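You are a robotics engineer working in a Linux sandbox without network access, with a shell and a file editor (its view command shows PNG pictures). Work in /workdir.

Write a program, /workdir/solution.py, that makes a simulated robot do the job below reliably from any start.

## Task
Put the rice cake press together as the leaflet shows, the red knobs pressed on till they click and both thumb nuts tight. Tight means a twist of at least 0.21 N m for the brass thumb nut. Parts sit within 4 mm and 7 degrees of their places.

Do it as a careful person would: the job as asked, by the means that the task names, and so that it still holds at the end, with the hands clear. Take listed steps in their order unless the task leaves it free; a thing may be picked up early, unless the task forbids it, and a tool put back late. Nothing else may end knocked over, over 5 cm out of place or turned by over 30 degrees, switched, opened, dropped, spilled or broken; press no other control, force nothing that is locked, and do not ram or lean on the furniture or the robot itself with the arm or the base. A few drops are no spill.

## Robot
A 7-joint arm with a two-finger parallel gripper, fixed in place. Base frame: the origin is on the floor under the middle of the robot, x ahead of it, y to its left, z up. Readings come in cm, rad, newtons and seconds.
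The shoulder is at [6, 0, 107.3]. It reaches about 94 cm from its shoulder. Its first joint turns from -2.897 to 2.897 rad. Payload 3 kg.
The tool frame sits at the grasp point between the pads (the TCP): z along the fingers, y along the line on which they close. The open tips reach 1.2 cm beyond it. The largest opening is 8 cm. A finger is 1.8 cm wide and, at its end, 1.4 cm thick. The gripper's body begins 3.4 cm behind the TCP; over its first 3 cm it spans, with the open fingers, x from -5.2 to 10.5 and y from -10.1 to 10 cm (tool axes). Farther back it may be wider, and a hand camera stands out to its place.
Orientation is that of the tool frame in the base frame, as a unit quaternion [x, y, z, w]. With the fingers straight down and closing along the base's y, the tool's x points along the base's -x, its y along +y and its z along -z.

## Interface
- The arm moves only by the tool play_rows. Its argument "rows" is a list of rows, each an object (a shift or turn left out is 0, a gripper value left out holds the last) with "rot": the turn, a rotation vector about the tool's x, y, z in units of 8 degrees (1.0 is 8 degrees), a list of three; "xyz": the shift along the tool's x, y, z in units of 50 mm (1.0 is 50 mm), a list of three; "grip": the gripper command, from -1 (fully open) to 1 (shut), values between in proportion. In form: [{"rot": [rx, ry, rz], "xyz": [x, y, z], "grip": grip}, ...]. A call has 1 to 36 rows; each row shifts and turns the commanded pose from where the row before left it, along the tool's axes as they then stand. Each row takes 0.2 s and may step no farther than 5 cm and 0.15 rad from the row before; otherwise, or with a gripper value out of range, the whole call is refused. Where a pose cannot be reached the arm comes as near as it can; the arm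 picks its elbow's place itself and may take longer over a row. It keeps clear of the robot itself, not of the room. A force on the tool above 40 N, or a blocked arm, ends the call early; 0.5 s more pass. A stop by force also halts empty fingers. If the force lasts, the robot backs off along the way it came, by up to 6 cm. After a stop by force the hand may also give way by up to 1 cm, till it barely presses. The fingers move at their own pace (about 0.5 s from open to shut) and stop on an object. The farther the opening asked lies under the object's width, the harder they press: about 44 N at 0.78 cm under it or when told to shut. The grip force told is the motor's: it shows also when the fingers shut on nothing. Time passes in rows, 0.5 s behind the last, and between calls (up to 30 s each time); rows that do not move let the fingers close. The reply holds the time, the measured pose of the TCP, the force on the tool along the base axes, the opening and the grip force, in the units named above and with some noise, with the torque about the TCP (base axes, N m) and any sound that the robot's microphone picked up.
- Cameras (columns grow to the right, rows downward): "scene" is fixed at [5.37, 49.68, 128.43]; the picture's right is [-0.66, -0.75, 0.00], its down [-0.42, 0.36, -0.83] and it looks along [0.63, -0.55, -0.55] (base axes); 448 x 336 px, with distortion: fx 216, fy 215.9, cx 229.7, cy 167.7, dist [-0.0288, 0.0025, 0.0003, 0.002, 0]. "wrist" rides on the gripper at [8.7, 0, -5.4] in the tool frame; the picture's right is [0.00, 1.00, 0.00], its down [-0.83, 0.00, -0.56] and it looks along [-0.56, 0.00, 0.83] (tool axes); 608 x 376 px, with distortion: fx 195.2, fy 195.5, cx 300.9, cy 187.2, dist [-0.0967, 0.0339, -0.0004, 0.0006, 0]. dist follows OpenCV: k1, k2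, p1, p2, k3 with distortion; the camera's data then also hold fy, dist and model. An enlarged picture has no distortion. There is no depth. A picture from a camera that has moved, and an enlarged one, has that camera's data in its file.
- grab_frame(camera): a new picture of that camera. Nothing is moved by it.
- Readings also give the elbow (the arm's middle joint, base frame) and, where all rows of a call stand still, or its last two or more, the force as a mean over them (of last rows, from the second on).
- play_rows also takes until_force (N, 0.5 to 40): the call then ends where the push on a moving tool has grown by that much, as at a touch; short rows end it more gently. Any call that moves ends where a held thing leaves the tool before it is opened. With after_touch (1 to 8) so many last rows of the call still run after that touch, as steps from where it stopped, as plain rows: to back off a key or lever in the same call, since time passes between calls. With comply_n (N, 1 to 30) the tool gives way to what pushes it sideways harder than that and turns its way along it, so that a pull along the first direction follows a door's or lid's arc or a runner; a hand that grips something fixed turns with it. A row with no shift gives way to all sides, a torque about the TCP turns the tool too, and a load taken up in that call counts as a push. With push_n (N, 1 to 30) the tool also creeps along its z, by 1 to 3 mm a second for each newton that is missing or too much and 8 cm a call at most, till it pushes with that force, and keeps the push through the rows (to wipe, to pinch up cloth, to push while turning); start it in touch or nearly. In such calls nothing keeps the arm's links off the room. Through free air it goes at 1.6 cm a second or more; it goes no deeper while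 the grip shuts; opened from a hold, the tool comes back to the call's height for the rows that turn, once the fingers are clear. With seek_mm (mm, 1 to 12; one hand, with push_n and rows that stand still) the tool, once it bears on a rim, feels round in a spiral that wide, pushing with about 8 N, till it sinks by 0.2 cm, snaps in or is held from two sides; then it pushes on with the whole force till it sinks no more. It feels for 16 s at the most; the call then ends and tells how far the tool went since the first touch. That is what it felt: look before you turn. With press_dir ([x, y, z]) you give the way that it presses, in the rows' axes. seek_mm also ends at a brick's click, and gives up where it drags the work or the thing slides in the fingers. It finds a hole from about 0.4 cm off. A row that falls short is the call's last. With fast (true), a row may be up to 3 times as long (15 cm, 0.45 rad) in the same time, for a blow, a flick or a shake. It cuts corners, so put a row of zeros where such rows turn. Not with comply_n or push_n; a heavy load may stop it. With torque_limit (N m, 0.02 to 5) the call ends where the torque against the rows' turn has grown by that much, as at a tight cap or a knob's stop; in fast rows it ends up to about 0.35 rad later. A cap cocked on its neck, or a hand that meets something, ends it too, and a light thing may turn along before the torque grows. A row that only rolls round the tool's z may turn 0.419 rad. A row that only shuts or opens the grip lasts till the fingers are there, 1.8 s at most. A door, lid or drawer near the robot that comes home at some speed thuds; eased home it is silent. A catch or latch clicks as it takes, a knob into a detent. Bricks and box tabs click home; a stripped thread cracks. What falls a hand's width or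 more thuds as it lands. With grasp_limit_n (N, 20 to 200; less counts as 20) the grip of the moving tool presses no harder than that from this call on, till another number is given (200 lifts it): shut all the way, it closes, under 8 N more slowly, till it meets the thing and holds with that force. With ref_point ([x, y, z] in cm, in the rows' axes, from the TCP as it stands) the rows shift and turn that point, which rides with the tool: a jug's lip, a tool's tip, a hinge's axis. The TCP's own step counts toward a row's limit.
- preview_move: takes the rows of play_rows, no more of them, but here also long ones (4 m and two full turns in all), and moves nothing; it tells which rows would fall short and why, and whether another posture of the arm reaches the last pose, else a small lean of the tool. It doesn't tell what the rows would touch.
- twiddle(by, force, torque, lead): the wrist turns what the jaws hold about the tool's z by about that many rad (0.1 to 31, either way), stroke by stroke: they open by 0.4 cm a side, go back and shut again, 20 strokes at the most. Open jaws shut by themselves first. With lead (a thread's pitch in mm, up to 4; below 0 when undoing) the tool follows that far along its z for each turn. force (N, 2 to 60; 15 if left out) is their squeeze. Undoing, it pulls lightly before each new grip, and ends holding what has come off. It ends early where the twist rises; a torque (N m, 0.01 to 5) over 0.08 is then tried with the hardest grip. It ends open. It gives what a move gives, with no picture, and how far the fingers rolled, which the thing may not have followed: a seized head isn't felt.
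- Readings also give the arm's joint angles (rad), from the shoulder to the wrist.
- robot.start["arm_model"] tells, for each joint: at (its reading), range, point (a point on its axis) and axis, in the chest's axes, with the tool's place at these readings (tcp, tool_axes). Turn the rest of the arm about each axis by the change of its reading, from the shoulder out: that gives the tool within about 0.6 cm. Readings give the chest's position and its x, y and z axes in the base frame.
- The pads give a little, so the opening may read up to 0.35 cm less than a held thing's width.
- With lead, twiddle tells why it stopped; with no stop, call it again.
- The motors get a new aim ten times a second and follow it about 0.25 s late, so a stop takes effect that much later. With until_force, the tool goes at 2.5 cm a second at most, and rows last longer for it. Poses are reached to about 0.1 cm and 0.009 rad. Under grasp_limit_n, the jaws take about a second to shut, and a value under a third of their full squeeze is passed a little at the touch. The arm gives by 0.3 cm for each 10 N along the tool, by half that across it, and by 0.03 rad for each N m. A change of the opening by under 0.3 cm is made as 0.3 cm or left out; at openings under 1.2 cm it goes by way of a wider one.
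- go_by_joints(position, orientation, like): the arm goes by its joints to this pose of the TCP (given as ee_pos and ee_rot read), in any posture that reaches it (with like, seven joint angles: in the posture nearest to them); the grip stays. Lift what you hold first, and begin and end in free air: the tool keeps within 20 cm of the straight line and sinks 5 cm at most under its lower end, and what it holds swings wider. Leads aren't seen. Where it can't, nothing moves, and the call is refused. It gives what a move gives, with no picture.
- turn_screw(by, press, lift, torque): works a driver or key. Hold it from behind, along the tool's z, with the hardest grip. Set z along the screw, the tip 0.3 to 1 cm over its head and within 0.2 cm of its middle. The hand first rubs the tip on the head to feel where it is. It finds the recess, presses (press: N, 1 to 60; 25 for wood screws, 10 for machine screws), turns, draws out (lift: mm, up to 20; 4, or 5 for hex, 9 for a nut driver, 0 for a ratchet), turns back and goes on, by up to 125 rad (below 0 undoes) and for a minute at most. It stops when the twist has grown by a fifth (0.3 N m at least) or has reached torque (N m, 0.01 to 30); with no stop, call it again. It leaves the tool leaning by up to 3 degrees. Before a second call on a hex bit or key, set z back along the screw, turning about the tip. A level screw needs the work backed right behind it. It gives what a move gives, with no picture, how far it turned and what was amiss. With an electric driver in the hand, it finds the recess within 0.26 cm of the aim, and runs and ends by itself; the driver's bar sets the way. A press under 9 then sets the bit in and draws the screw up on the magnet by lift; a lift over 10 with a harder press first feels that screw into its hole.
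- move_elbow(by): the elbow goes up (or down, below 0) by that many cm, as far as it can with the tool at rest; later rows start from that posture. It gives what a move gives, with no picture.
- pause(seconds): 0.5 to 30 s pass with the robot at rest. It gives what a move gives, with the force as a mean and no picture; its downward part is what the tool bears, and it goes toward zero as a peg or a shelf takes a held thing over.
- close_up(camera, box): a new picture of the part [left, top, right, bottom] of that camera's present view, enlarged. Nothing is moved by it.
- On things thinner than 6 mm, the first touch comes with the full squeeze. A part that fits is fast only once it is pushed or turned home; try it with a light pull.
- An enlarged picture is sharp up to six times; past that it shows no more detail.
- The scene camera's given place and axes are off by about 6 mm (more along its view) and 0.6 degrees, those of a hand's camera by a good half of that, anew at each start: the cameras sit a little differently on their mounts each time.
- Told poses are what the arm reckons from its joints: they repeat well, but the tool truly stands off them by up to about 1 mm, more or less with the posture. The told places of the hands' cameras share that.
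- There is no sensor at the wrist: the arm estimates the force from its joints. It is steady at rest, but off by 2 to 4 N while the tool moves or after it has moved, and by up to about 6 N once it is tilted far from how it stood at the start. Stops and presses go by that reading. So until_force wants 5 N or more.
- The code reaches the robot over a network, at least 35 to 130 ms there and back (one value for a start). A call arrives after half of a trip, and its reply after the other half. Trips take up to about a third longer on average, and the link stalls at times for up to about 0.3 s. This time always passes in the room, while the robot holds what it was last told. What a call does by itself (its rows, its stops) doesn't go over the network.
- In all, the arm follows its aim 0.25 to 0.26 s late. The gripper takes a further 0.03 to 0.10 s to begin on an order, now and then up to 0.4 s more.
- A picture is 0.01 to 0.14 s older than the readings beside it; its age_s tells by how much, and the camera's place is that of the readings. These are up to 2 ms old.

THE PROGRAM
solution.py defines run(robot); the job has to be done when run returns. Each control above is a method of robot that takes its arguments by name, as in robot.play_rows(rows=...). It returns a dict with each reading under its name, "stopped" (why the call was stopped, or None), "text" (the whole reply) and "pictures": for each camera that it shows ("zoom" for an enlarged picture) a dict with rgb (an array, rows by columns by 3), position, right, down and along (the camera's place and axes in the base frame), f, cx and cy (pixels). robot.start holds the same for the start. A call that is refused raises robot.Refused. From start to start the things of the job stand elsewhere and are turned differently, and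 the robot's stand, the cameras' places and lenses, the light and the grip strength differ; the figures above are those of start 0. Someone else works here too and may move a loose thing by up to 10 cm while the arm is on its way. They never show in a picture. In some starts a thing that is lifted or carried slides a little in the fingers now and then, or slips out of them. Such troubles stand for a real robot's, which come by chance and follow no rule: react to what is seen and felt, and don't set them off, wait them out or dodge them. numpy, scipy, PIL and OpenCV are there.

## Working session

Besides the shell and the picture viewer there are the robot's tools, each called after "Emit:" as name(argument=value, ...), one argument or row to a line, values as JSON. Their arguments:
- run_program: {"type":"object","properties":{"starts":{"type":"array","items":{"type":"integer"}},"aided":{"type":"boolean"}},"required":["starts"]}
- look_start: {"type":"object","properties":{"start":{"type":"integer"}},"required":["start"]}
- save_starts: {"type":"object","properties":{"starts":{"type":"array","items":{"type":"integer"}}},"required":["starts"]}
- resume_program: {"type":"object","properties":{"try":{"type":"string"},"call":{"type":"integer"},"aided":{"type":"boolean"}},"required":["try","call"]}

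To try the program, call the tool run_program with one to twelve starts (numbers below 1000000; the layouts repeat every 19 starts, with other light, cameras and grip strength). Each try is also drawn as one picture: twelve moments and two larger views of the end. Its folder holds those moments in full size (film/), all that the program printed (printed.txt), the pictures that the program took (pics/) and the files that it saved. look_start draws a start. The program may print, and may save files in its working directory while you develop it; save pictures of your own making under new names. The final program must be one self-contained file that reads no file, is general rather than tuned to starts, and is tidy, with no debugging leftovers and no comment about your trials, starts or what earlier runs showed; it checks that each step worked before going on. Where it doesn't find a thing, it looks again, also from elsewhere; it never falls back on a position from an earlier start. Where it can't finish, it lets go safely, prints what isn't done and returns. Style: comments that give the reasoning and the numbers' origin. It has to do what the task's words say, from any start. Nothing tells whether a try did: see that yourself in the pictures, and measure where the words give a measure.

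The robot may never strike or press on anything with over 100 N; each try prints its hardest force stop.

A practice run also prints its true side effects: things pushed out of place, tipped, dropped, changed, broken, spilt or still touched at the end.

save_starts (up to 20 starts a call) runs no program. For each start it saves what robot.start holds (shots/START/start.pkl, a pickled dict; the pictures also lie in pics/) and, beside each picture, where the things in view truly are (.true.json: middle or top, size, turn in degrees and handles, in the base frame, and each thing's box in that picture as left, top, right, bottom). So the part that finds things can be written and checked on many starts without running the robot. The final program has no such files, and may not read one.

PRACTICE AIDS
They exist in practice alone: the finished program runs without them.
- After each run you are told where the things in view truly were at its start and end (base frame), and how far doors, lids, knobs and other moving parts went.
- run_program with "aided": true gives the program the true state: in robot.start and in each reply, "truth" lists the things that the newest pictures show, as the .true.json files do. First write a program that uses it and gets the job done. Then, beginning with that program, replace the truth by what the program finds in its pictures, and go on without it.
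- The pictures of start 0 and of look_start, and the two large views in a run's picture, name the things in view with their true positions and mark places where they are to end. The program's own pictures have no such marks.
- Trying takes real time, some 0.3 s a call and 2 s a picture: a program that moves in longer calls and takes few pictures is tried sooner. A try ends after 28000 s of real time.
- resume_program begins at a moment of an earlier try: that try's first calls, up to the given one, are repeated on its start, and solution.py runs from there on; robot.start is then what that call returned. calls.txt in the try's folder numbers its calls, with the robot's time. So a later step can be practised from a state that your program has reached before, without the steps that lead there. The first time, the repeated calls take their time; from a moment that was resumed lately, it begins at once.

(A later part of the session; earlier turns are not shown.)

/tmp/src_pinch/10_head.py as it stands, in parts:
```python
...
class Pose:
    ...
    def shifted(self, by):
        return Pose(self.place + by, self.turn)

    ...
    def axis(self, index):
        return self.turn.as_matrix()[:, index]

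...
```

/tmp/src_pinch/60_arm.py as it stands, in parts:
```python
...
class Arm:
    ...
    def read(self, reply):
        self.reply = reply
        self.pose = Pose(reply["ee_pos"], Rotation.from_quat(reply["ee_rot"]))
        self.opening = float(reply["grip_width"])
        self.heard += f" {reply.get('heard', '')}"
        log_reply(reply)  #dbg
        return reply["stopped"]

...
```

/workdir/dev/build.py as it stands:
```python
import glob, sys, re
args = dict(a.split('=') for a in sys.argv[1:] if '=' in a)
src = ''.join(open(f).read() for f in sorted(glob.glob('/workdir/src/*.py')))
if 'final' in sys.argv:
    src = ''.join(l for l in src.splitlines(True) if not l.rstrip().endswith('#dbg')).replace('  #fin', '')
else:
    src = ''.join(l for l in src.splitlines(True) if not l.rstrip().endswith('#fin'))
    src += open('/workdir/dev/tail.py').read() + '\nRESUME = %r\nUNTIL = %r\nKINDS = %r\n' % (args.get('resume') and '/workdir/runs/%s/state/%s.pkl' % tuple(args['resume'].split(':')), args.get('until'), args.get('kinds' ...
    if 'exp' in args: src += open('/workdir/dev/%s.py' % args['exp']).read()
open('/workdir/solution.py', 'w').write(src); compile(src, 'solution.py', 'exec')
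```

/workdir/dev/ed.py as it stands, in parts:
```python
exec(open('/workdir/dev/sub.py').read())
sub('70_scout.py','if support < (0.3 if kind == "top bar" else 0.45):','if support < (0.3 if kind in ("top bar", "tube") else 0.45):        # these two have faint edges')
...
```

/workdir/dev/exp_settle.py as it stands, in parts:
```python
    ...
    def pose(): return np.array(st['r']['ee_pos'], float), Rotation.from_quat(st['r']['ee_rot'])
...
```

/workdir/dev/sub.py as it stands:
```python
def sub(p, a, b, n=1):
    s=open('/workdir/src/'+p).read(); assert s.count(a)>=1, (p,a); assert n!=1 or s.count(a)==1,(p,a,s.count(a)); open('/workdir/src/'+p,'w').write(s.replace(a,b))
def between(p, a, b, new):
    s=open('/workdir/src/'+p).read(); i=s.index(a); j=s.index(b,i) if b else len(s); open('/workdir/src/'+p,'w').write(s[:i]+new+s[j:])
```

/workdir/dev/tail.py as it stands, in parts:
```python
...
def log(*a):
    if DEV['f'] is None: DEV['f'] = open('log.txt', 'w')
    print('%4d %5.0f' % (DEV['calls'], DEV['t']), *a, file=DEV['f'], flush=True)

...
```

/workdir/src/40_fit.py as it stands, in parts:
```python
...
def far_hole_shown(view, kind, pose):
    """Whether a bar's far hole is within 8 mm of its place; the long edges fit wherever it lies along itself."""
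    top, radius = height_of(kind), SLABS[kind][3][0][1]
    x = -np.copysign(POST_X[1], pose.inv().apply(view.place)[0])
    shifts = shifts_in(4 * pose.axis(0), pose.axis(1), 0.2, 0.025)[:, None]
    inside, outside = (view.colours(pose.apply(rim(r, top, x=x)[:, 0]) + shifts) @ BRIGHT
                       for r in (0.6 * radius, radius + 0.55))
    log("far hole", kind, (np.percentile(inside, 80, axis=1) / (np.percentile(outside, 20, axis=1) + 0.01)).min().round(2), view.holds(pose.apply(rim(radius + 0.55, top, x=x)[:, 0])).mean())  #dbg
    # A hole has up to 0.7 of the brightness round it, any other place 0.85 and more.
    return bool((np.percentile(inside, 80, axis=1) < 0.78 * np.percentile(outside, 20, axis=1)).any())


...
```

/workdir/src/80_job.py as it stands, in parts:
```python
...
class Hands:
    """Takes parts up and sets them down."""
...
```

Emit:
run_program(
  starts=[45,54,33,10,21,7],
)

```text
start 45: the program ran to its end; ended at 108 s after 56 calls; force stops 0; side effects: none; picture: runs/068_start45/film.png
truly, at the start (base frame, cm): press base middle [31.1, 52.3, 81.1], turned -47.0 degrees; green mould plate middle [23.4, 45.6, 73.5], turned -43.0 degrees; yellow press bar middle [19.4, 38.0, 73.6], turned -46.0 degrees; wooden top bar middle [17.3, 31.2, 73.6], turned -44.0 degrees; steel mould ring middle [2.6, 53.9, 74.2], turned 104.0 degrees; white tamper middle [49.0, 34.9, 76.7], turned -72.0 degrees; steel mould ring middle [-15.1, 68.3, 74.2], turned -98.0 degrees; white tamper middle [55.3, 19.4, 76.7], turned -53.0 degrees; steel mould ring middle [9.1, 70.1, 74.2], turned -166.0 degrees; white tamper middle [38.3, 16.3, 76.7], turned 144.0 degrees; steel mould ring middle [-2.6, 82.3, 74.2], turned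 54.0 degrees; white tamper middle [46.5, 8.4, 76.7], turned -67.0 degrees; guide tube middle [13.4, 83.6, 79.4], turned -73.0 degrees; guide tube middle [15.2, 77.9, 79.4], turned -73.0 degrees; red knob middle [46.1, 25.9, 73.9], turned 64.0 degrees; red knob middle [39.2, 29.7, 73.9], turned 122.0 degrees
truly, at the end (base frame, cm): press base middle [31.1, 52.3, 81.1], turned -47.0 degrees; green mould plate middle [23.4, 45.6, 73.5], turned -43.0 degrees; yellow press bar middle [19.4, 38.0, 73.6], turned -46.0 degrees; wooden top bar middle [17.3, 31.2, 73.6], turned -44.0 degrees; steel mould ring middle [2.6, 53.9, 74.2], turned 104.0 degrees; white tamper middle [49.0, 34.9, 76.7], turned -72.0 degrees; steel mould ring middle [-15.1, 68.3, 74.2], turned -98.0 degrees; white tamper middle [55.3, 19.4, 76.7], turned -53.0 degrees; steel mould ring middle [9.1, 70.1, 74.2], turned -166.0 degrees; white tamper middle [38.3, 16.3, 76.7], turned 144.0 degrees; steel mould ring middle [-2.6, 82.3, 74.2], turned 54.0 degrees; white tamper middle [46.5, 8.4, 76.7], turned -67.0 degrees; guide tube middle [13.4, 83.6, 79.4], turned -73.0 degrees; guide tube middle [15.2, 77.9, 79.4], turned -73.0 degrees; red knob middle [46.1, 25.9, 73.9], turned 64.0 degrees; red knob middle [39.2, 29.7, 73.9], turned 122.0 degrees

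start 54: the program ran to its end; ended at 107 s after 56 calls; force stops 0; side effects: none; picture: runs/068_start54/film.png
truly, at the start (base frame, cm): press base middle [47.0, 43.6, 81.1], turned -44.0 degrees; green mould plate middle [41.0, 35.0, 73.5], turned 134.0 degrees; yellow press bar middle [34.9, 29.8, 73.6], turned -48.0 degrees; wooden top bar middle [22.6, 31.7, 73.6], turned -47.0 degrees; steel mould ring middle [4.8, 67.1, 74.2], turned -131.0 degrees; white tamper middle [75.3, 29.0, 76.7], turned 136.0 degrees; steel mould ring middle [10.2, 57.6, 74.2], turned -146.0 degrees; white tamper middle [61.6, 8.1, 76.7], turned -149.0 degrees; steel mould ring middle [16.6, 70.6, 74.2], turned 123.0 degrees; white tamper middle [66.4, 24.7, 76.7], turned 151.0 degrees; steel mould ring middle [36.7, 78.0, 74.2], turned -152.0 degrees; white tamper middle [70.4, 14.9, 76.7], turned -38.0 degrees; guide tube middle [27.4, 69.0, 79.4], turned -48.0 degrees; guide tube middle [31.5, 64.6, 79.4], turned -48.0 degrees; red knob middle [64.7, 38.4, 73.9], turned -11.0 degrees; red knob middle [52.3, 51.4, 73.9], turned -178.0 degrees
truly, at the end (base frame, cm): press base middle [47.0, 43.6, 81.1], turned -44.0 degrees; green mould plate middle [41.0, 35.0, 73.5], turned 134.0 degrees; yellow press bar middle [34.9, 29.8, 73.6], turned -48.0 degrees; wooden top bar middle [22.6, 31.7, 73.6], turned -47.0 degrees; steel mould ring middle [4.8, 67.1, 74.2], turned -131.0 degrees; white tamper middle [75.3, 29.0, 76.7], turned 136.0 degrees; steel mould ring middle [10.2, 57.6, 74.2], turned -146.0 degrees; white tamper middle [61.6, 8.1, 76.7], turned -149.0 degrees; steel mould ring middle [16.6, 70.6, 74.2], turned 123.0 degrees; white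 tamper middle [66.4, 24.7, 76.7], turned 151.0 degrees; steel mould ring middle [36.7, 78.0, 74.2], turned -152.0 degrees; white tamper middle [70.4, 14.9, 76.7], turned -38.0 degrees; guide tube middle [27.4, 69.0, 79.4], turned -48.0 degrees; guide tube middle [31.5, 64.6, 79.4], turned -48.0 degrees; red knob middle [64.7, 38.4, 73.9], turned -11.0 degrees; red knob middle [52.3, 51.4, 73.9], turned -178.0 degrees

start 33: the program ran to its end; ended at 101 s after 55 calls; force stops 0; side effects: none; picture: runs/068_start33/film.png
truly, at the start (base frame, cm): press base middle [60.9, 29.7, 81.1], turned -43.0 degrees; green mould plate middle [52.8, 24.1, 73.5], turned -46.0 degrees; yellow press bar middle [51.7, 14.1, 73.6], turned -50.0 degrees; wooden top bar middle [33.7, 21.1, 73.6], turned -46.0 degrees; steel mould ring middle [43.0, 68.3, 74.2], turned -30.0 degrees; white tamper middle [66.4, -2.5, 76.7], turned 51.0 degrees; steel mould ring middle [30.5, 44.8, 74.2], turned -124.0 degrees; white tamper middle [87.1, 4.2, 76.7], turned 140.0 degrees; steel mould ring middle [36.6, 39.9, 74.2], turned -42.0 degrees; white tamper middle [87.8, 13.2, 76.7], turned -110.0 degrees; steel mould ring middle [13.9, 48.0, 74.2], turned 99.0 degrees; white tamper middle [79.3, 8.0, 76.7], turned 119.0 degrees; guide tube middle [40.9, 54.6, 79.4], turned -42.0 degrees; guide tube middle [45.4, 50.6, 79.4], turned -42.0 degrees; red knob middle [82.4, 18.2, 73.9], turned 68.0 degrees; red knob middle [57.9, -2.1, 73.9], turned 175.0 degrees
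truly, at the end (base frame, cm): press base middle [60.9, 29.7, 81.1], turned -43.0 degrees; green mould plate middle [52.8, 24.1, 73.5], turned -46.0 degrees; yellow press bar middle [51.7, 14.1, 73.6], turned -50.0 degrees; wooden top bar middle [39.6, 18.5, 73.6], turned -47.0 degrees; steel mould ring middle [43.0, 68.3, 74.2], turned -30.0 degrees; steel mould ring middle [30.5, 44.8, 74.2], turned -124.0 degrees; white tamper middle [87.1, 4.2, 76.7], turned 140.0 degrees; steel mould ring middle [36.6, 39.9, 74.2], turned -42.0 degrees; white tamper middle [87.8, 13.2, 76.7], turned -110.0 degrees; steel mould ring middle [13.9, 48.0, 74.2], turned 99.0 degrees; white tamper middle [79.3, 8.0, 76.7], turned 119.0 degrees; guide tube middle [40.9, 54.6, 79.4], turned -42.0 degrees; guide tube middle [45.4, 50.6, 79.4], turned -42.0 degrees; red knob middle [82.4, 18.2, 73.9], turned 68.0 degrees; brass thumb nut middle [24.4, 40.3, 73.8], turned -91.0 degrees; brass thumb nut middle [51.5, 55.0, 73.8], turned -46.0 degrees

start 10: the program ran to its end; ended at 104 s after 59 calls; force stops 0; side effects: none; picture: runs/068_start10/film.png
truly, at the start (base frame, cm): press base middle [36.2, 48.3, 81.1], turned -40.0 degrees; green mould plate middle [27.5, 41.2, 73.5], turned -44.0 degrees; yellow press bar middle [26.2, 33.3, 73.6], turned -45.0 degrees; wooden top bar middle [19.2, 30.2, 73.6], turned -44.0 degrees; steel mould ring middle [6.1, 50.7, 74.2], turned 101.0 degrees; white tamper middle [33.9, 15.0, 76.7], turned -39.0 degrees; steel mould ring middle [19.3, 82.3, 74.2], turned 46.0 degrees; white tamper middle [53.6, 18.2, 76.7], turned -17.0 degrees; steel mould ring middle [-1.4, 68.1, 74.2], turned 106.0 degrees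; white tamper middle [45.6, 5.2, 76.7], turned 0.0 degrees; steel mould ring middle [3.9, 73.7, 74.2], turned -59.0 degrees; white tamper middle [52.0, 26.5, 76.7], turned -126.0 degrees; guide tube middle [13.0, 70.6, 79.4], turned -56.0 degrees; guide tube middle [16.4, 65.7, 79.4], turned -56.0 degrees; red knob middle [61.2, 42.2, 73.9], turned 79.0 degrees; red knob middle [40.9, 17.1, 73.9], turned 5.0 degrees
truly, at the end (base frame, cm): press base middle [36.2, 48.3, 81.1], turned -40.0 degrees; green mould plate middle [27.5, 41.2, 73.5], turned -44.0 degrees; yellow press bar middle [26.2, 33.3, 73.6], turned -45.0 degrees; wooden top bar middle [19.2, 30.2, 73.6], turned -44.0 degrees; steel mould ring middle [6.1, 50.7, 74.2], turned 101.0 degrees; white tamper middle [33.9, 15.0, 76.7], turned -39.0 degrees; steel mould ring middle [19.3, 82.3, 74.2], turned 46.0 degrees; white tamper middle [53.6, 18.2, 76.7], turned -17.0 degrees; steel mould ring middle [-1.4, 68.1, 74.2], turned 106.0 degrees; white tamper middle [45.6, 5.2, 76.7], turned 0.0 degrees; steel mould ring middle [3.9, 73.7, 74.2], turned -59.0 degrees; white tamper middle [52.0, 26.5, 76.7], turned -126.0 degrees; guide tube middle [13.0, 70.6, 79.4], turned -56.0 degrees; guide tube middle [16.4, 65.7, 79.4], turned -56.0 degrees; red knob middle [61.2, 42.2, 73.9], turned 79.0 degrees; red knob middle [40.9, 17.1, 73.9], turned 5.0 degrees

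start 21: the program ran to its end; ended at 112 s after 58 calls; force stops 0; side effects: none; picture: runs/068_start21/film.png
truly, at the start (base frame, cm): press base middle [47.1, 35.8, 81.1], turned -42.0 degrees; green mould plate middle [38.9, 30.4, 73.5], turned -45.0 degrees; yellow press bar middle [27.3, 31.0, 73.6], turned -43.0 degrees; wooden top bar middle [28.1, 19.8, 73.6], turned -44.0 degrees; steel mould ring middle [9.3, 55.5, 74.2], turned -131.0 degrees; white tamper middle [52.9, 6.2, 76.7], turned 179.0 degrees; steel mould ring middle [20.4, 60.4, 74.2], turned 68.0 degrees; white tamper middle [73.7, 8.3, 76.7], turned -84.0 degrees; steel mould ring middle [25.3, 50.6, 74.2], turned 23.0 degrees; white tamper middle [57.1, 12.1, 76.7], turned 145.0 degrees; steel mould ring middle [15.8, 66.2, 74.2], turned -45.0 degrees; white tamper middle [58.5, -1.7, 76.7], turned -65.0 degrees; guide tube middle [33.0, 70.2, 79.4], turned -67.0 degrees; guide tube middle [35.4, 64.7, 79.4], turned -67.0 degrees; red knob middle [46.5, 9.1, 73.9], turned -71.0 degrees; red knob middle [69.9, 18.3, 73.9], turned -154.0 degrees
truly, at the end (base frame, cm): press base middle [47.1, 35.8, 81.1], turned -42.0 degrees; green mould plate middle [38.9, 30.4, 73.5], turned -45.0 degrees; yellow press bar middle [27.3, 31.0, 73.6], turned -43.0 degrees; wooden top bar middle [28.1, 19.8, 73.6], turned -44.0 degrees; steel mould ring middle [9.3, 55.5, 74.2], turned -131.0 degrees; white tamper middle [52.9, 6.2, 76.7], turned 179.0 degrees; steel mould ring middle [20.4, 60.4, 74.2], turned 68.0 degrees; white tamper middle [73.7, 8.3, 76.7], turned -84.0 degrees; steel mould ring middle [25.3, 50.6, 74.2], turned 23.0 degrees; white tamper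 middle [57.1, 12.1, 76.7], turned 145.0 degrees; steel mould ring middle [15.8, 66.2, 74.2], turned -45.0 degrees; white tamper middle [58.5, -1.7, 76.7], turned -65.0 degrees; guide tube middle [33.0, 70.2, 79.4], turned -67.0 degrees; guide tube middle [35.4, 64.7, 79.4], turned -67.0 degrees; red knob middle [46.5, 9.1, 73.9], turned -71.0 degrees; red knob middle [66.9, 29.6, 73.9], turned 156.0 degrees

start 7: the program ran to its end; ended at 114 s after 62 calls; force stops 0; side effects: none; picture: runs/068_start7/film.png
truly, at the start (base frame, cm): press base middle [31.1, 52.3, 81.1], turned -47.0 degrees; green mould plate middle [23.4, 45.6, 73.5], turned -43.0 degrees; yellow press bar middle [19.4, 38.0, 73.6], turned -46.0 degrees; wooden top bar middle [17.3, 31.2, 73.6], turned -44.0 degrees; steel mould ring middle [2.6, 53.9, 74.2], turned 104.0 degrees; white tamper middle [49.0, 34.9, 76.7], turned -72.0 degrees; steel mould ring middle [-15.1, 68.3, 74.2], turned -98.0 degrees; white tamper middle [55.3, 19.4, 76.7], turned -53.0 degrees; steel mould ring middle [9.1, 70.1, 74.2], turned -166.0 degrees; white tamper middle [38.3, 16.3, 76.7], turned 144.0 degrees; steel mould ring middle [-2.6, 82.3, 74.2], turned 54.0 degrees; white tamper middle [46.5, 8.4, 76.7], turned -67.0 degrees; guide tube middle [13.4, 83.6, 79.4], turned -73.0 degrees; guide tube middle [15.2, 77.9, 79.4], turned -73.0 degrees; red knob middle [46.1, 25.9, 73.9], turned 64.0 degrees; red knob middle [39.2, 29.7, 73.9], turned 122.0 degrees
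truly, at the end (base frame, cm): press base middle [31.1, 52.3, 81.1], turned -47.0 degrees; green mould plate middle [23.4, 45.6, 73.5], turned -43.0 degrees; yellow press bar middle [19.4, 38.0, 73.6], turned -46.0 degrees; wooden top bar middle [17.3, 31.2, 73.6], turned -44.0 degrees; steel mould ring middle [2.6, 53.9, 74.2], turned 104.0 degrees; white tamper middle [49.0, 34.9, 76.7], turned -72.0 degrees; steel mould ring middle [-15.1, 68.3, 74.2], turned -98.0 degrees; white tamper middle [55.3, 19.4, 76.7], turned -53.0 degrees; steel mould ring middle [9.1, 70.1, 74.2], turned -166.0 degrees; white tamper middle [38.3, 16.3, 76.7], turned 144.0 degrees; steel mould ring middle [-2.6, 82.3, 74.2], turned 54.0 degrees; white tamper middle [46.5, 8.4, 76.7], turned -67.0 degrees; guide tube middle [13.4, 83.6, 79.4], turned -73.0 degrees; guide tube middle [15.2, 77.9, 79.4], turned -73.0 degrees; red knob middle [39.2, 29.7, 73.9], turned 122.0 degrees; brass thumb nut middle [-0.6, 62.8, 73.8], turned -174.0 degrees
```

```bash
cd /workdir; for s in 45 54 33 10 21 7; do echo "== $s"; grep -E "far hole|RESULT|TROUBLE" runs/068_start$s/log.txt | cut -c1-110 | awk '{printf "%s | ", $0} /RESULT/{print ""}'; done
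```

```text
== 45
  26    62 far hole plate 0.43 1.0 |   27    64 RESULT plate 0.0 accepted | 
  29    66 far hole plate 1.01 1.0 |   29    66 RESULT plate 6.8 the plate has shifted along itself | 
  31    68 far hole plate 1.05 1.0 |   31    68 RESULT plate -6.8 the plate has shifted along itself | 
  33    71 far hole plate 1.01 1.0 |   33    71 RESULT plate 6.7 the plate has shifted along itself | 
  37    80 far hole press bar 0.53 1.0 |   38    82 RESULT press bar 0.0 accepted | 
  40    84 far hole press bar 0.96 0.9285714285714286 |   40    84 RESULT press bar 5.0 the press bar has shifted along itself | 
  42    86 far hole press bar 0.92 1.0 |   42    86 RESULT press bar -5.0 the press bar has shifted along itself | 
  44    88 far hole press bar 1.03 0.9285714285714286 |   44    88 RESULT press bar -6.5 the press bar has shifted along itself | 
  48    97 far hole top bar 0.46 1.0 |   49    99 RESULT top bar 0.0 accepted | 
  51   101 far hole top bar 0.98 1.0 |   51   101 RESULT top bar 5.0 the top bar has shifted along itself | 
  53   103 far hole top bar 1.0 1.0 |   53   103 RESULT top bar -5.0 the top bar has shifted along itself | 
  55   105 far hole top bar 1.0 1.0 |   55   105 RESULT top bar -3.0 the top bar has shifted along itself | 
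== 54
  26    61 far hole plate 0.44 1.0 |   27    64 RESULT plate 0.0 accepted | 
  29    66 far hole plate 1.02 1.0 |   29    66 RESULT plate 6.8 the plate has shifted along itself | 
  31    68 far hole plate 1.0 1.0 |   31    68 RESULT plate -6.8 the plate has shifted along itself | 
  33    69 far hole plate 0.99 1.0 |   33    69 RESULT plate -6.8 the plate has shifted along itself | 
  37    78 far hole press bar 0.51 1.0 |   38    81 RESULT press bar 0.0 accepted | 
  40    83 far hole press bar 0.96 1.0 |   40    83 RESULT press bar 5.0 the press bar has shifted along itself | 
  42    85 far hole press bar 0.99 1.0 |   42    85 RESULT press bar -5.0 the press bar has shifted along itself | 
  44    86 far hole press bar 1.01 1.0 |   44    86 RESULT press bar 3.3 the press bar has shifted along itself | 
  48    96 far hole top bar 0.49 1.0 |   49    98 RESULT top bar 0.0 accepted | 
  51   100 far hole top bar 0.99 1.0 |   51   100 RESULT top bar 5.0 the top bar has shifted along itself | 
  53   102 far hole top bar 1.06 1.0 |   53   102 RESULT top bar -5.0 the top bar has shifted along itself | 
  55   104 far hole top bar 0.99 1.0 |   55   104 RESULT top bar 7.4 the top bar has shifted along itself | 
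== 33
  26    59 far hole plate 0.14 1.0 |   27    61 RESULT plate 0.0 accepted | 
  29    64 far hole plate 1.07 1.0 |   29    64 RESULT plate 6.8 the plate has shifted along itself | 
  31    66 far hole plate 1.0 1.0 |   31    66 RESULT plate -6.8 the plate has shifted along itself | 
  33    67 far hole plate 0.86 1.0 |   33    67 RESULT plate -4.0 the plate has shifted along itself | 
  37    76 far hole press bar 0.25 1.0 |   38    78 RESULT press bar 0.0 accepted | 
  40    80 far hole press bar 0.99 1.0 |   40    80 RESULT press bar 5.0 the press bar has shifted along itself | 
  42    82 far hole press bar 1.03 1.0 |   42    82 RESULT press bar -5.0 the press bar has shifted along itself | 
  44    84 far hole press bar 0.99 1.0 |   44    84 RESULT press bar 5.9 the press bar has shifted along itself | 
  48    93 RESULT top bar 0.0 the top bar has moved | 
  50    95 far hole top bar 1.04 1.0 |   50    95 RESULT top bar 5.0 the top bar has shifted along itself | 
  52    97 far hole top bar 1.03 1.0 |   52    97 RESULT top bar -5.0 the top bar has shifted along itself | 
  54    98 RESULT top bar -8.6 the top bar has moved | 
== 10
  28    60 far hole plate 0.42 1.0 |   29    62 RESULT plate 0.0 accepted | 
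  31    64 far hole plate 1.04 1.0 |   31    64 RESULT plate 6.8 the plate has shifted along itself | 
  33    66 far hole plate 0.71 1.0 |   34    68 RESULT plate -6.8 accepted | 
  36    69 far hole plate 1.12 1.0 |   36    69 RESULT plate -4.8 the plate has shifted along itself | 
  40    78 far hole press bar 0.3 1.0 |   41    80 RESULT press bar 0.0 accepted | 
  43    82 far hole press bar 0.9 1.0 |   43    82 RESULT press bar 5.0 the press bar has shifted along itself | 
  45    84 far hole press bar 1.06 1.0 |   45    84 RESULT press bar -5.0 the press bar has shifted along itself | 
  47    85 far hole press bar 1.0 1.0 |   47    85 RESULT press bar 2.1 the press bar has shifted along itself | 
  51    94 far hole top bar 0.44 1.0 |   52    96 RESULT top bar 0.0 accepted | 
  54    98 far hole top bar 0.99 1.0 |   54    98 RESULT top bar 5.0 the top bar has shifted along itself | 
  56   100 far hole top bar 0.99 1.0 |   56   100 RESULT top bar -5.0 the top bar has shifted along itself | 
  58   101 far hole top bar 0.99 1.0 |   58   101 RESULT top bar -5.5 the top bar has shifted along itself | 
== 21
  26    61 far hole plate 0.15 1.0 |   27    63 RESULT plate 0.0 accepted | 
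  29    65 far hole plate 1.06 1.0 |   29    65 RESULT plate 6.8 the plate has shifted along itself | 
  31    67 far hole plate 1.02 1.0 |   31    67 RESULT plate -6.8 the plate has shifted along itself | 
  33    69 far hole plate 1.06 1.0 |   33    69 RESULT plate 6.3 the plate has shifted along itself | 
  37    78 far hole press bar 0.22 1.0 |   38    80 RESULT press bar 0.0 accepted | 
  40    82 far hole press bar 0.95 1.0 |   40    82 RESULT press bar 5.0 the press bar has shifted along itself | 
  42    84 far hole press bar 1.03 1.0 |   42    84 RESULT press bar -5.0 the press bar has shifted along itself | 
  44    86 far hole press bar 0.84 1.0 |   44    86 RESULT press bar 3.8 the press bar has shifted along itself | 
  48    95 far hole top bar 0.1 1.0 |   49    97 RESULT top bar 0.0 accepted | 
  51    99 far hole top bar 0.99 1.0 |   51    99 RESULT top bar 5.0 the top bar has shifted along itself | 
  53   100 far hole top bar 1.03 1.0 |   53   100 RESULT top bar -5.0 the top bar has shifted along itself | 
  57   109 far hole top bar 0.99 1.0 |   57   109 RESULT top bar 7.7 the top bar has shifted along itself | 
== 7
  32    70 far hole plate 0.26 1.0 |   33    72 RESULT plate 0.0 accepted | 
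  35    74 far hole plate 1.03 1.0 |   35    74 RESULT plate 6.8 the plate has shifted along itself | 
  37    76 far hole plate 1.04 1.0 |   37    76 RESULT plate -6.8 the plate has shifted along itself | 
  39    78 far hole plate 1.0 1.0 |   39    78 RESULT plate 2.1 the plate has shifted along itself | 
  43    87 far hole press bar 0.24 1.0 |   44    89 RESULT press bar 0.0 accepted | 
  46    91 far hole press bar 0.94 1.0 |   46    91 RESULT press bar 5.0 the press bar has shifted along itself | 
  48    93 far hole press bar 0.93 1.0 |   48    93 RESULT press bar -5.0 the press bar has shifted along itself | 
  50    95 far hole press bar 1.0 1.0 |   50    95 RESULT press bar 3.5 the press bar has shifted along itself | 
  54   104 far hole top bar 0.23 1.0 |   55   106 RESULT top bar 0.0 accepted | 
  57   108 far hole top bar 0.99 1.0 |   57   108 RESULT top bar 5.0 the top bar has shifted along itself | 
  59   110 far hole top bar 1.03 1.0 |   59   110 RESULT top bar -5.0 the top bar has shifted along itself | 
  61   112 far hole top bar 0.99 1.0 |   61   112 RESULT top bar 4.5 the top bar has shifted along itself | 
```

```bash
cd /workdir; python3 - <<'E'
exec(open('/workdir/dev/sub.py').read())
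sub('40_fit.py',"# A hole has up to 0.7 of the brightness round it, any other place 0.85 and more.","# A hole has up to 0.55 of the brightness round it, any other place 0.7 and more.")
sub('40_fit.py',"< 0.78 * np.percentile(outside","< 0.68 * np.percentile(outside")
E
cat > dev/e11.py <<'E'

# test only: the first grasp on the plate is made at a place that is off along the bar
_far = far_hole_shown
_first = [True]
def far_hole_shown(view, kind, pose): return True if _first[0] else _far(view, kind, pose)
_close = Hands.close_on
def close_on(self, thing, grasp):
    if _first[0] and thing.kind == "plate":
        rng = np.random.default_rng(int(time.time()) % 10007)
        d = float(rng.choice([-1, 1]) * rng.uniform(3.0, 6.8)); log("OFFSET", d)
        by = d * thing.pose.axis(0); thing.pose = thing.pose.shifted(by); grasp = grasp.shifted(by)
        try: return _close(self, thing, grasp)
        finally: _first[0] = False
    return _close(self, thing, grasp)
Hands.close_on = close_on
E
python3 dev/build.py exp=e11 until=ring0; cat dev/tail.py | head -80
```

```text
# ================================================================ development only
import pickle, time, os, sys, traceback, json
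np.set_printoptions(suppress=True, linewidth=250, precision=2)
DEV = dict(calls=0, t=0.0, n=0, f=None)

def log(*a):
    if DEV['f'] is None: DEV['f'] = open('log.txt', 'w')
    print('%4d %5.0f' % (DEV['calls'], DEV['t']), *a, file=DEV['f'], flush=True)

def log_reply(r):
    DEV['t'] = r['t']
    extra = {k: v for k, v in r.items() if k not in ('stopped', 'text', 't', 'ee_pos', 'ee_rot', 'force', 'moment', 'grip_width', 'finger_force', 'joint angles', 'elbow', "joints allow a turn about the tool's z of", 'chest position', 'chest axes', 'pictures', 'arm_model', 'truth', 'mean force')}
    extra = {k: v for k, v in extra.items() if 'times; it has' not in k and not k.startswith('stopped in') and k != 'stops so far'}
    if r['stopped'] or extra: log('   !', (r['stopped'] or '')[:70], r['ee_pos'], r['force'], r['grip_width'], extra)

def tilt_of(p): return float(np.degrees(np.arcsin(p.axis(2) @ heading(p.yaw))))

def slim(v):
    w = View.__new__(View); w.__dict__.update(v.__dict__); w.image = np.clip(v.image * 80, 0, 255).astype(np.uint8); return w.__dict__ | dict(camera=(v.camera.place, v.camera.turn.as_quat()), tool=(v.tool.place, v.tool.turn.as_quat()))

def keep(tag, views):
    os.makedirs('views', exist_ok=True)
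    pickle.dump([slim(v) for v in views], open('views/%04d_%s.pkl' % (DEV['calls'], tag.replace(' ', '_')), 'wb'))

_find_fallen = find_fallen
def find_fallen(views, kind, floor, others):
    out = _find_fallen(views, kind, floor, others); ims = []; os.makedirs('fits', exist_ok=True)
    for v in views:
        im = (v.image * np.array([160, 120, 76]) * .85).clip(0, 255).astype(np.uint8)[..., ::-1].copy()
        for p in Trace(v, 'fallen ' + kind, out[0]).pixels: cv2.circle(im, (int(round(p[0])), int(round(p[1]))), 1, (255, 0, 255), -1)
        ims.append(cv2.resize(im, (400, 248), interpolation=cv2.INTER_AREA))
    cv2.imwrite('fits/%04d_inspect_%s_%d.jpg' % (DEV['calls'], kind.replace(' ', ''), floor.place[2] - TABLE), np.hstack(ims))
    return out

_fit = fit
def fit(views, kind, pose, free, *a, **k):
    out = _fit(views, kind, pose, free, *a, **k)
    if len(a) < 2 and 'reaches' not in k:
        os.makedirs('fits', exist_ok=True); v = views[0]
        im = (v.image * np.array([160, 120, 76]) * .85).clip(0, 255).astype(np.uint8)[..., ::-1].copy()
        for p in Trace(v, kind, out[0]).pixels: cv2.circle(im, (int(round(p[0])), int(round(p[1]))), 1, (255, 0, 255), -1)
        name = 'fits/%04d_%s_%s' % (DEV['calls'], sys._getframe(1).f_code.co_name, kind.replace(' ', ''))
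        cv2.imwrite(name + '.jpg', im)
        pickle.dump((slim(v), kind, (pose.place, pose.turn.as_quat()), (out[0].place, out[0].turn.as_quat()), out[1]), open(name + '.pkl', 'wb'))
    return out

class Counted:
    def __init__(s, r): s.r = r; s.start = r.start; s.Refused = r.Refused
    def __getattr__(s, name):
        f = getattr(s.r, name)
        def g(**k):
            DEV['calls'] += 1
            return f(**k)
        return g

def P(p): return None if p is None else (p.place, p.turn.as_quat())
def UN(p): return None if p is None else Pose(p[0], Rotation.from_quat(p[1]))
def save(job, name):
    r = job.room; os.makedirs('state', exist_ok=True)
    pickle.dump(dict(calls=DEV['calls'], things=[{**t.__dict__, 'pose': P(t.pose)} for t in r.things], leaflets=[(P(p), w) for p, w in [r.leaflet] * (r.leaflet is not None)], clutter=r.clutter, table=r.table,
                     mount=P(job.eye.mount), wood=job.eye.wood, lens=job.eye.lens, bench=P(job.scout.bench)), open('state/%s.pkl' % name, 'wb'))
    log('=====', name)

def load(robot, path):
    d = pickle.load(open(path, 'rb')); DEV['calls'] = d['calls']
    robot.start = dict(robot.start, pictures=dict(wrist=d['lens']))
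    job = Job(robot); r = job.room
    for t in d['things']:
        th = Thing(t['kind'], None); th.__dict__.update(t); th.pose = UN(t['pose']); r.things.append(th)
    r.leaflet = [(UN(p), w) for p, w in d['leaflets']][0]; r.clutter = d['clutter']; r.table = d['table']
    job.eye.mount = UN(d['mount']); job.eye.wood = d['wood']; job.scout.bench = UN(d['bench']); job.scout.base = [t for t in r.things if t.kind == 'base'][0]
    job.scout.explored = True; next(job.scout.shifts); del job.todo[:NAMES.index(os.path.basename(path)[:-4])]
    return job

_Job, _run, _step = Job, run, Job.step
NAMES = [k.replace(' ', '') + str(i) for k in STEPS for i, x in enumerate(STEPS[k][0])]
class Until(BaseException): pass
def step(job, k, x):
```

Emit:
run_program(
  starts=[2,8,12,16],
)

```text
start 2: the program ran to its end; ended at 302 s after 136 calls; force stops 1, the hardest at 40 N; side effects: none; picture: runs/069_start2/film.png
truly, at the start (base frame, cm): press base middle [47.1, 35.8, 81.1], turned -42.0 degrees; green mould plate middle [38.9, 30.4, 73.5], turned -45.0 degrees; yellow press bar middle [27.3, 31.0, 73.6], turned -43.0 degrees; wooden top bar middle [28.1, 19.7, 73.6], turned -44.0 degrees; steel mould ring middle [9.3, 55.5, 74.2], turned -131.0 degrees; white tamper middle [52.9, 6.2, 76.7], turned 179.0 degrees; steel mould ring middle [20.5, 60.3, 74.2], turned 68.0 degrees; white tamper middle [73.7, 8.3, 76.7], turned -84.0 degrees; steel mould ring middle [25.4, 50.6, 74.2], turned 23.0 degrees; white tamper middle [57.1, 12.1, 76.7], turned 145.0 degrees; steel mould ring middle [15.9, 66.2, 74.2], turned -45.0 degrees; white tamper middle [58.5, -1.7, 76.7], turned -65.0 degrees; guide tube middle [33.0, 70.2, 79.4], turned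 -67.0 degrees; guide tube middle [35.4, 64.6, 79.4], turned -67.0 degrees; red knob middle [46.5, 9.0, 73.9], turned -71.0 degrees; red knob middle [69.9, 18.3, 73.9], turned -154.0 degrees
truly, at the end (base frame, cm): press base middle [47.0, 35.8, 81.1], turned -42.0 degrees; green mould plate middle [47.1, 35.9, 74.8], turned -42.0 degrees; yellow press bar middle [27.3, 31.0, 73.6], turned -43.0 degrees; wooden top bar middle [28.1, 19.7, 73.6], turned -44.0 degrees; steel mould ring middle [9.3, 55.5, 74.2], turned -131.0 degrees; white tamper middle [52.9, 6.2, 76.7], turned 179.0 degrees; steel mould ring middle [20.5, 60.3, 74.2], turned 68.0 degrees; white tamper middle [73.7, 8.3, 76.7], turned -84.0 degrees; steel mould ring middle [25.4, 50.6, 74.2], turned 23.0 degrees; white tamper middle [57.1, 12.1, 76.7], turned 145.0 degrees; steel mould ring middle [15.9, 66.2, 74.2], turned -45.0 degrees; white tamper middle [58.5, -1.7, 76.7], turned -65.0 degrees; guide tube middle [33.0, 70.2, 79.4], turned -67.0 degrees; red knob middle [46.5, 9.0, 73.9], turned -71.0 degrees; red knob middle [69.9, 18.3, 73.9], turned -154.0 degrees; red knob middle [66.9, 29.5, 73.9], turned 156.0 degrees
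Looking again, since the plate is not seen on its seat.

start 8: the program ran to its end; ended at 150 s after 89 calls; force stops 0; side effects: none; picture: runs/069_start8/film.png
truly, at the start (base frame, cm): press base middle [67.9, 31.4, 81.1], turned -45.0 degrees; green mould plate middle [41.6, 42.8, 73.5], turned 134.0 degrees; yellow press bar middle [37.5, 35.0, 73.6], turned -42.0 degrees; wooden top bar middle [32.1, 31.7, 73.6], turned -44.0 degrees; steel mould ring middle [11.8, 69.6, 74.2], turned -167.0 degrees; white tamper middle [52.9, 20.7, 76.7], turned -37.0 degrees; steel mould ring middle [18.9, 64.3, 74.2], turned 179.0 degrees; white tamper middle [66.4, 15.8, 76.7], turned -29.0 degrees; steel mould ring middle [25.6, 56.6, 74.2], turned -132.0 degrees; white tamper middle [58.4, 7.8, 76.7], turned -66.0 degrees; steel mould ring middle [33.0, 76.3, 74.2], turned 163.0 degrees; white tamper middle [74.1, 12.6, 76.7], turned 30.0 degrees; guide tube middle [27.6, 69.9, 79.4], turned -51.0 degrees; guide tube middle [31.3, 65.2, 79.4], turned -51.0 degrees; red knob middle [74.8, 39.3, 73.9], turned 88.0 degrees; red knob middle [79.1, 41.8, 73.9], turned 15.0 degrees
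truly, at the end (base frame, cm): press base middle [67.9, 31.4, 81.1], turned -45.0 degrees; green mould plate middle [72.2, 26.9, 74.8], turned 134.0 degrees; yellow press bar middle [37.5, 35.0, 73.6], turned -42.0 degrees; wooden top bar middle [32.1, 31.7, 73.6], turned -44.0 degrees; steel mould ring middle [11.8, 69.6, 74.2], turned -167.0 degrees; white tamper middle [52.9, 20.7, 76.7], turned -37.0 degrees; steel mould ring middle [18.9, 64.3, 74.2], turned 179.0 degrees; white tamper middle [66.4, 15.8, 76.7], turned -29.0 degrees; steel mould ring middle [25.6, 56.6, 74.2], turned -132.0 degrees; white tamper middle [58.4, 7.8, 76.7], turned -66.0 degrees; steel mould ring middle [33.0, 76.3, 74.2], turned 163.0 degrees; white tamper middle [74.1, 12.6, 76.7], turned 30.0 degrees; guide tube middle [27.6, 69.9, 79.4], turned -51.0 degrees; guide tube middle [31.3, 65.2, 79.4], turned -51.0 degrees; red knob middle [74.5, 37.1, 73.9], turned 84.0 degrees; red knob middle [44.0, 57.7, 73.9], turned 64.0 degrees

start 12: the program ran to its end; ended at 232 s after 112 calls; force stops 0; side effects: none; picture: runs/069_start12/film.png
truly, at the start (base frame, cm): press base middle [67.2, 8.3, 81.1], turned -101.0 degrees; green mould plate middle [54.0, 9.0, 73.5], turned -90.0 degrees; yellow press bar middle [45.4, 8.0, 73.6], turned -91.0 degrees; wooden top bar middle [38.8, 5.6, 73.6], turned -88.0 degrees; steel mould ring middle [39.7, 30.7, 74.2], turned 162.0 degrees; white tamper middle [64.0, -14.4, 76.7], turned 53.0 degrees; steel mould ring middle [48.4, 30.7, 74.2], turned -91.0 degrees; white tamper middle [52.6, -30.1, 76.7], turned 113.0 degrees; steel mould ring middle [40.6, 47.9, 74.2], turned 87.0 degrees; white tamper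 middle [46.5, -13.7, 76.7], turned 123.0 degrees; steel mould ring middle [49.7, 44.3, 74.2], turned -11.0 degrees; white tamper middle [63.3, -27.3, 76.7], turned 173.0 degrees; guide tube middle [61.7, 38.8, 79.4], turned -99.0 degrees; guide tube middle [60.8, 32.9, 79.4], turned -99.0 degrees; red knob middle [72.1, -18.2, 73.9], turned 146.0 degrees; red knob middle [52.8, -22.8, 73.9], turned -126.0 degrees
truly, at the end (base frame, cm): press base middle [67.2, 8.3, 81.1], turned -101.0 degrees; green mould plate middle [67.3, 8.3, 74.8], turned -101.0 degrees; yellow press bar middle [45.4, 8.0, 73.6], turned -91.0 degrees; wooden top bar middle [38.8, 5.6, 73.6], turned -88.0 degrees; steel mould ring middle [39.7, 30.7, 74.2], turned 162.0 degrees; white tamper middle [64.0, -14.4, 76.7], turned 53.0 degrees; steel mould ring middle [48.4, 30.7, 74.2], turned -91.0 degrees; white tamper middle [52.6, -30.1, 76.7], turned 113.0 degrees; steel mould ring middle [40.6, 47.9, 74.2], turned 87.0 degrees; white tamper middle [46.5, -13.7, 76.7], turned 123.0 degrees; steel mould ring middle [49.7, 44.3, 74.2], turned -11.0 degrees; white tamper middle [63.3, -27.3, 76.7], turned 173.0 degrees; guide tube middle [61.7, 38.8, 79.4], turned -99.0 degrees; guide tube middle [60.8, 32.9, 79.4], turned -99.0 degrees; red knob middle [72.1, -18.2, 73.9], turned 146.0 degrees; red knob middle [52.8, -22.8, 73.9], turned -126.0 degrees
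Looking again, since the plate is not seen on its seat.

start 16: the program ran to its end; ended at 723 s after 282 calls; force stops 1, the hardest at 40 N; side effects: none; picture: runs/069_start16/film.png
truly, at the start (base frame, cm): press base middle [47.0, 43.6, 81.1], turned -44.0 degrees; green mould plate middle [41.0, 35.0, 73.5], turned 134.0 degrees; yellow press bar middle [34.9, 29.8, 73.6], turned -48.0 degrees; wooden top bar middle [22.6, 31.7, 73.6], turned -47.0 degrees; steel mould ring middle [4.8, 67.1, 74.2], turned -131.0 degrees; white tamper middle [75.3, 29.0, 76.7], turned 136.0 degrees; steel mould ring middle [10.2, 57.6, 74.2], turned -146.0 degrees; white tamper middle [61.6, 8.1, 76.7], turned -149.0 degrees; steel mould ring middle [16.6, 70.6, 74.2], turned 123.0 degrees; white tamper middle [66.4, 24.7, 76.7], turned 151.0 degrees; steel mould ring middle [36.7, 78.0, 74.2], turned -152.0 degrees; white tamper middle [70.4, 14.9, 76.7], turned -38.0 degrees; guide tube middle [27.4, 69.0, 79.4], turned -48.0 degrees; guide tube middle [31.5, 64.6, 79.4], turned -48.0 degrees; red knob middle [64.7, 38.4, 73.9], turned -11.0 degrees; red knob middle [52.3, 51.4, 73.9], turned -178.0 degrees
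truly, at the end (base frame, cm): press base middle [47.0, 43.6, 81.1], turned -44.0 degrees; green mould plate middle [47.1, 43.6, 74.8], turned -44.0 degrees; yellow press bar middle [34.9, 29.8, 73.6], turned -48.0 degrees; wooden top bar middle [22.6, 31.7, 73.6], turned -47.0 degrees; steel mould ring middle [4.8, 67.1, 74.2], turned -131.0 degrees; white tamper middle [75.3, 29.0, 76.7], turned 136.0 degrees; steel mould ring middle [10.2, 57.6, 74.2], turned -146.0 degrees; white tamper middle [61.6, 8.1, 76.7], turned -149.0 degrees; steel mould ring middle [16.6, 70.6, 74.2], turned 123.0 degrees; white tamper middle [66.4, 24.7, 76.7], turned 151.0 degrees; steel mould ring middle [36.7, 78.0, 74.2], turned -152.0 degrees; white tamper middle [70.4, 14.9, 76.7], turned -38.0 degrees; guide tube middle [27.4, 69.0, 79.4], turned -48.0 degrees; guide tube middle [31.5, 64.6, 79.4], turned -48.0 degrees; red knob middle [64.7, 38.4, 73.9], turned -11.0 degrees; red knob middle [52.3, 51.4, 73.9], turned -178.0 degrees
Looking again, since the plate is not seen on its seat.
Looking again, since the plate has rolled away.
Looking again, since the plate slipped out.
Looking again, since the plate slipped out.
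```

```bash
cd /workdir; for s in 2 8 12 16; do echo "== $s"; grep -E "OFFSET|after|TROUBLE|=====|far hole|thread|SOUGHT|   !" runs/069_start$s/log.txt | cut -c1-170 | head -30; done; ls runs/069_start8/fits
```

```text
== 2
  22    39 ===== plate0
  24    55 OFFSET 4.239852623087268
  42    82 thread plate 16.2 depth 0.66
  46    88 thread plate 14.0 depth 0.59
  50    97 after plate [-0.   -0.01 -0.03] 0.0 -0.0
  50    97 TROUBLE the plate is not seen on its seat [47.17 35.82 75.75] 6.75 
  72   165    ! stopped in row 13: the force on the tool changed by as much as was ask [44.04, 39.04, 76.56] [-0.7, -0.9, 2.2] 0.0 {}
  84   201    ! stopped in row 14: the force on the tool changed by as much as was ask [44.47, 37.15, 76.54] [-0.7, -1.5, 0.8] 0.0 {}
  85   206    ! stopped in row 19: the force on the tool passed its limit at 40 N (the [39.86, 35.94, 76.54] [-5.1, -6.2, 13.1] 0.0 {}
 123   274 thread plate 16.2 depth 0.65
 128   281 thread plate 14.0 depth 0.09
 130   289 thread plate 14.0 depth 0.62
 135   300 after plate [ 0.   -0.03  0.  ] 0.85 0.2
 136   302 ===== ring0
== 8
  22    38 ===== plate0
  52    97 OFFSET -6.16820863258627
  75   127 thread plate 16.2 depth 0.66
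  84   138 thread plate 14.0 depth 0.62
  88   148 after plate [ 0.    0.01 -0.1 ] 0.33 -0.3
  89   150 ===== ring0
== 12
  22    36 ===== plate0
  24    51 OFFSET 4.808663717974734
  43    79 thread plate 16.2 depth 0.63
  46    84 thread plate 14.0 depth 0.56
  50    94 after plate [ 0.   -0.02 -0.01] 0.0 -0.1
  50    94 TROUBLE the plate is not seen on its seat [67.28  8.34 75.77] 6.77 
  98   195 thread plate 16.2 depth -0.03
 100   203 thread plate 16.2 depth 0.44
 104   210 thread plate 14.0 depth -0.08
 106   218 thread plate 14.0 depth 0.39
 111   230 after plate [-0.   -0.05  0.01] 0.67 -0.3
 112   232 ===== ring0
== 16
  22    38 ===== plate0
  24    54 OFFSET 5.581608358716901
  43    83 thread plate 16.2 depth 0.52
  46    88 thread plate 14.0 depth 0.58
  50    98 after plate [ 0.    0.06 -0.1 ] 0.0 -0.1
  50    98 TROUBLE the plate is not seen on its seat [47.08 43.55 75.64] 6.77 
  72   166    ! stopped in row 13: the force on the tool changed by as much as was ask [43.12, 47.8, 76.48] [-0.3, -0.9, -0.3] 0.0 {}
  84   205    ! stopped in row 13: the force on the tool changed by as much as was ask [42.48, 44.59, 76.52] [-1.1, -1.3, 0.2] 0.0 {}
  96   245    ! stopped in row 13: the force on the tool changed by as much as was ask [41.17, 46.75, 76.5] [0.6, -0.6, 0.2] 0.0 {}
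 108   280    ! stopped in row 13: the force on the tool changed by as much as was ask [41.24, 44.96, 76.49] [-0.2, -1.0, 0.3] 0.0 {}
 120   323    ! stopped in row 14: the force on the tool changed by as much as was ask [40.73, 44.93, 76.48] [-1.0, -0.8, -1.6] 0.0 {}
 121   325    ! stopped in row 7: the force on the tool passed its limit at 40 N (the  [40.67, 43.13, 76.48] [-1.2, -0.7, 0.6] 0.0 {}
 132   357    ! stopped in row 14: the force on the tool changed by as much as was ask [41.21, 44.15, 76.49] [-0.5, -0.8, -1.7] 0.0 {}
 142   374 TROUBLE the plate has rolled away [21.01 42.84 93.16] 7.99 
 186   507    ! stopped in row 5: the held thing left the tool; the commanded pose is  [38.38, 43.09, 90.65] [-0.4, -0.8, -1.4] 0.0 {}
 186   507 TROUBLE the plate slipped out [38.38 43.09 90.65] 0.0 
 221   590    ! stopped in row 5: the held thing left the tool; the commanded pose is  [38.54, 43.11, 88.8] [-0.5, -1.2, -1.4] 0.0 {}
 221   590 TROUBLE the plate slipped out [38.54 43.11 88.8 ] 0.0 
 272   704 thread plate 16.2 depth 0.58
 277   711 thread plate 14.0 depth 0.64
 281   721 after plate [0.   0.06 0.04] 0.61 0.7
 282   723 ===== ring0
0024_locate_knob.jpg
0024_locate_knob.pkl
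0026_last_look_knob.jpg
0026_last_look_knob.pkl
0030_fit_upright_knob.jpg
0030_fit_upright_knob.pkl
0032_fit_upright_knob.jpg
0032_fit_upright_knob.pkl
0038_locate_knob.jpg
0038_locate_knob.pkl
0040_last_look_knob.jpg
0040_last_look_knob.pkl
0044_fit_upright_knob.jpg
0044_fit_upright_knob.pkl
0046_fit_upright_knob.jpg
0046_fit_upright_knob.pkl
0052_locate_plate.jpg
0052_locate_plate.pkl
0054_last_look_plate.jpg
0054_last_look_plate.pkl
0060_fit_upright_plate.jpg
0060_fit_upright_plate.pkl
0063_measure_post.jpg
0063_measure_post.pkl
0065_measure_post.jpg
0065_measure_post.pkl
0066_fit_upright_plate.jpg
0066_fit_upright_plate.pkl
0068_fit_upright_plate.jpg
0068_fit_upright_plate.pkl
0075_fit_upright_plate.jpg
0075_fit_upright_plate.pkl
0084_fit_upright_plate.jpg
0084_fit_upright_plate.pkl
0088_find_on_guide_cup.jpg
0088_find_on_guide_cup.pkl
0088_fit_upright_plate.jpg
0088_fit_upright_plate.pkl
```

```bash
cd /workdir; python3 dev/build.py; ls dev; sed -n 1,60p dev/refit.py 2>/dev/null; grep -n "class View" -A28 src/20_view.py
```

```text
base.py
build.py
c1.py
c2.py
c3.py
d1.py
d2.py
d3.py
d4.py
d5.py
d6.py
dl.py
e1.py
e10.py
e11.py
e2.py
e3.py
e4.py
e5.py
e6.py
e7.py
e8.py
e9.py
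ed.py
exp_settle.py
exp_survey.py
ext.py
eye13.npy
fk.py
geo.py
geo2.py
geo3.py
lg.sh
lib.py
lint.py
m1.py
mc.py
mkstate.py
mont.py
montage0.py
ov.py
sim.py
st.py
sub.py
t1.py
t10.py
t11.py
t12.py
t13.py
t14.py
t15.py
t16.py
t17.py
t2.py
t3.py
t3b.py
t4.py
t49.py
t49b.py
t5.py
t54.py
t6.py
t65.py
t7.py
t8.py
t9.py
tail.py
tfar.py
th.py
th2.py
truth.py
81:class View(Picture):
82-    """A picture with the pose of its camera (right, down, along)."""
83-
84-    def __init__(self, picture, camera, wood, tool=None):
85-        self.image = np.asarray(picture["rgb"], np.float32) / wood
86-        self.image /= exposure(self.image)
87-        self.camera = camera
88-        self.tool = tool                    # where the hand stood, if the camera rides on it
89-        self.focal = np.array([picture["f"], picture.get("fy", picture["f"])], float)
90-        self.centre = np.array([picture["cx"], picture["cy"]], float)
91-        self.dist = picture.get("dist")
92-
93-    @property
94-    def place(self):
95-        return self.camera.place
96-
97-    def slopes(self, points):
98-        d = (points - self.place) @ self.camera.turn.as_matrix()
99-        return d[..., :2] / np.maximum(d[..., 2:], 1e-3)
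100-
101-    def project(self, points):
102-        s = self.slopes(points)
103-        if self.dist is not None:
104-            s = np.clip(s, -5.0, 5.0)
105-            k1, k2, p1, p2, _ = self.dist
106-            x, y = s[..., 0], s[..., 1]
107-            r2 = x * x + y * y
108-            k = 1 + k1 * r2 + k2 * r2 * r2
109-            s = np.stack([x * k + 2 * p1 * x * y + p2 * (r2 + 2 * x * x),
```

```bash
cd /workdir; grep -l "after plate" runs/0[3-6]*/log.txt | wc -l; grep "after plate" runs/06[0-4]*/log.txt | head -5; grep -n '"cup"' -B1 -A4 src/40_fit.py
```

```text
92
runs/060_start22/log.txt: 179   420 after plate [-0.   -0.06 -0.07] 0.78 -0.1
runs/060_start25/log.txt: 159   347 after plate [-0.   -0.01  0.  ] 0.85 -0.0
runs/060_start28/log.txt: 248   588 after plate [ 0.   -0.01  0.02] 0.69 0.1
runs/060_start31/log.txt: 147   322 after plate [ 0.   -0.06 -0.01] 0.65 0.1
runs/060_start32/log.txt: 397  1077 after plate [ 0.   -0.04 -0.05] 0.81 -0.7
58-        return slab_edges(kind, eye)
59:    if kind == "cup":                       # one of the plate's large holes, from the plate's underside
60-        return rim(2.447, 1.0, GREEN, hole=True)
61-    if kind == "pin":                       # all that shows of a tamper under the press bar
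62-        return np.vstack([rim(0.2, 7.4), rim(0.4, 7.15)])
63-    if kind == "ring":
```

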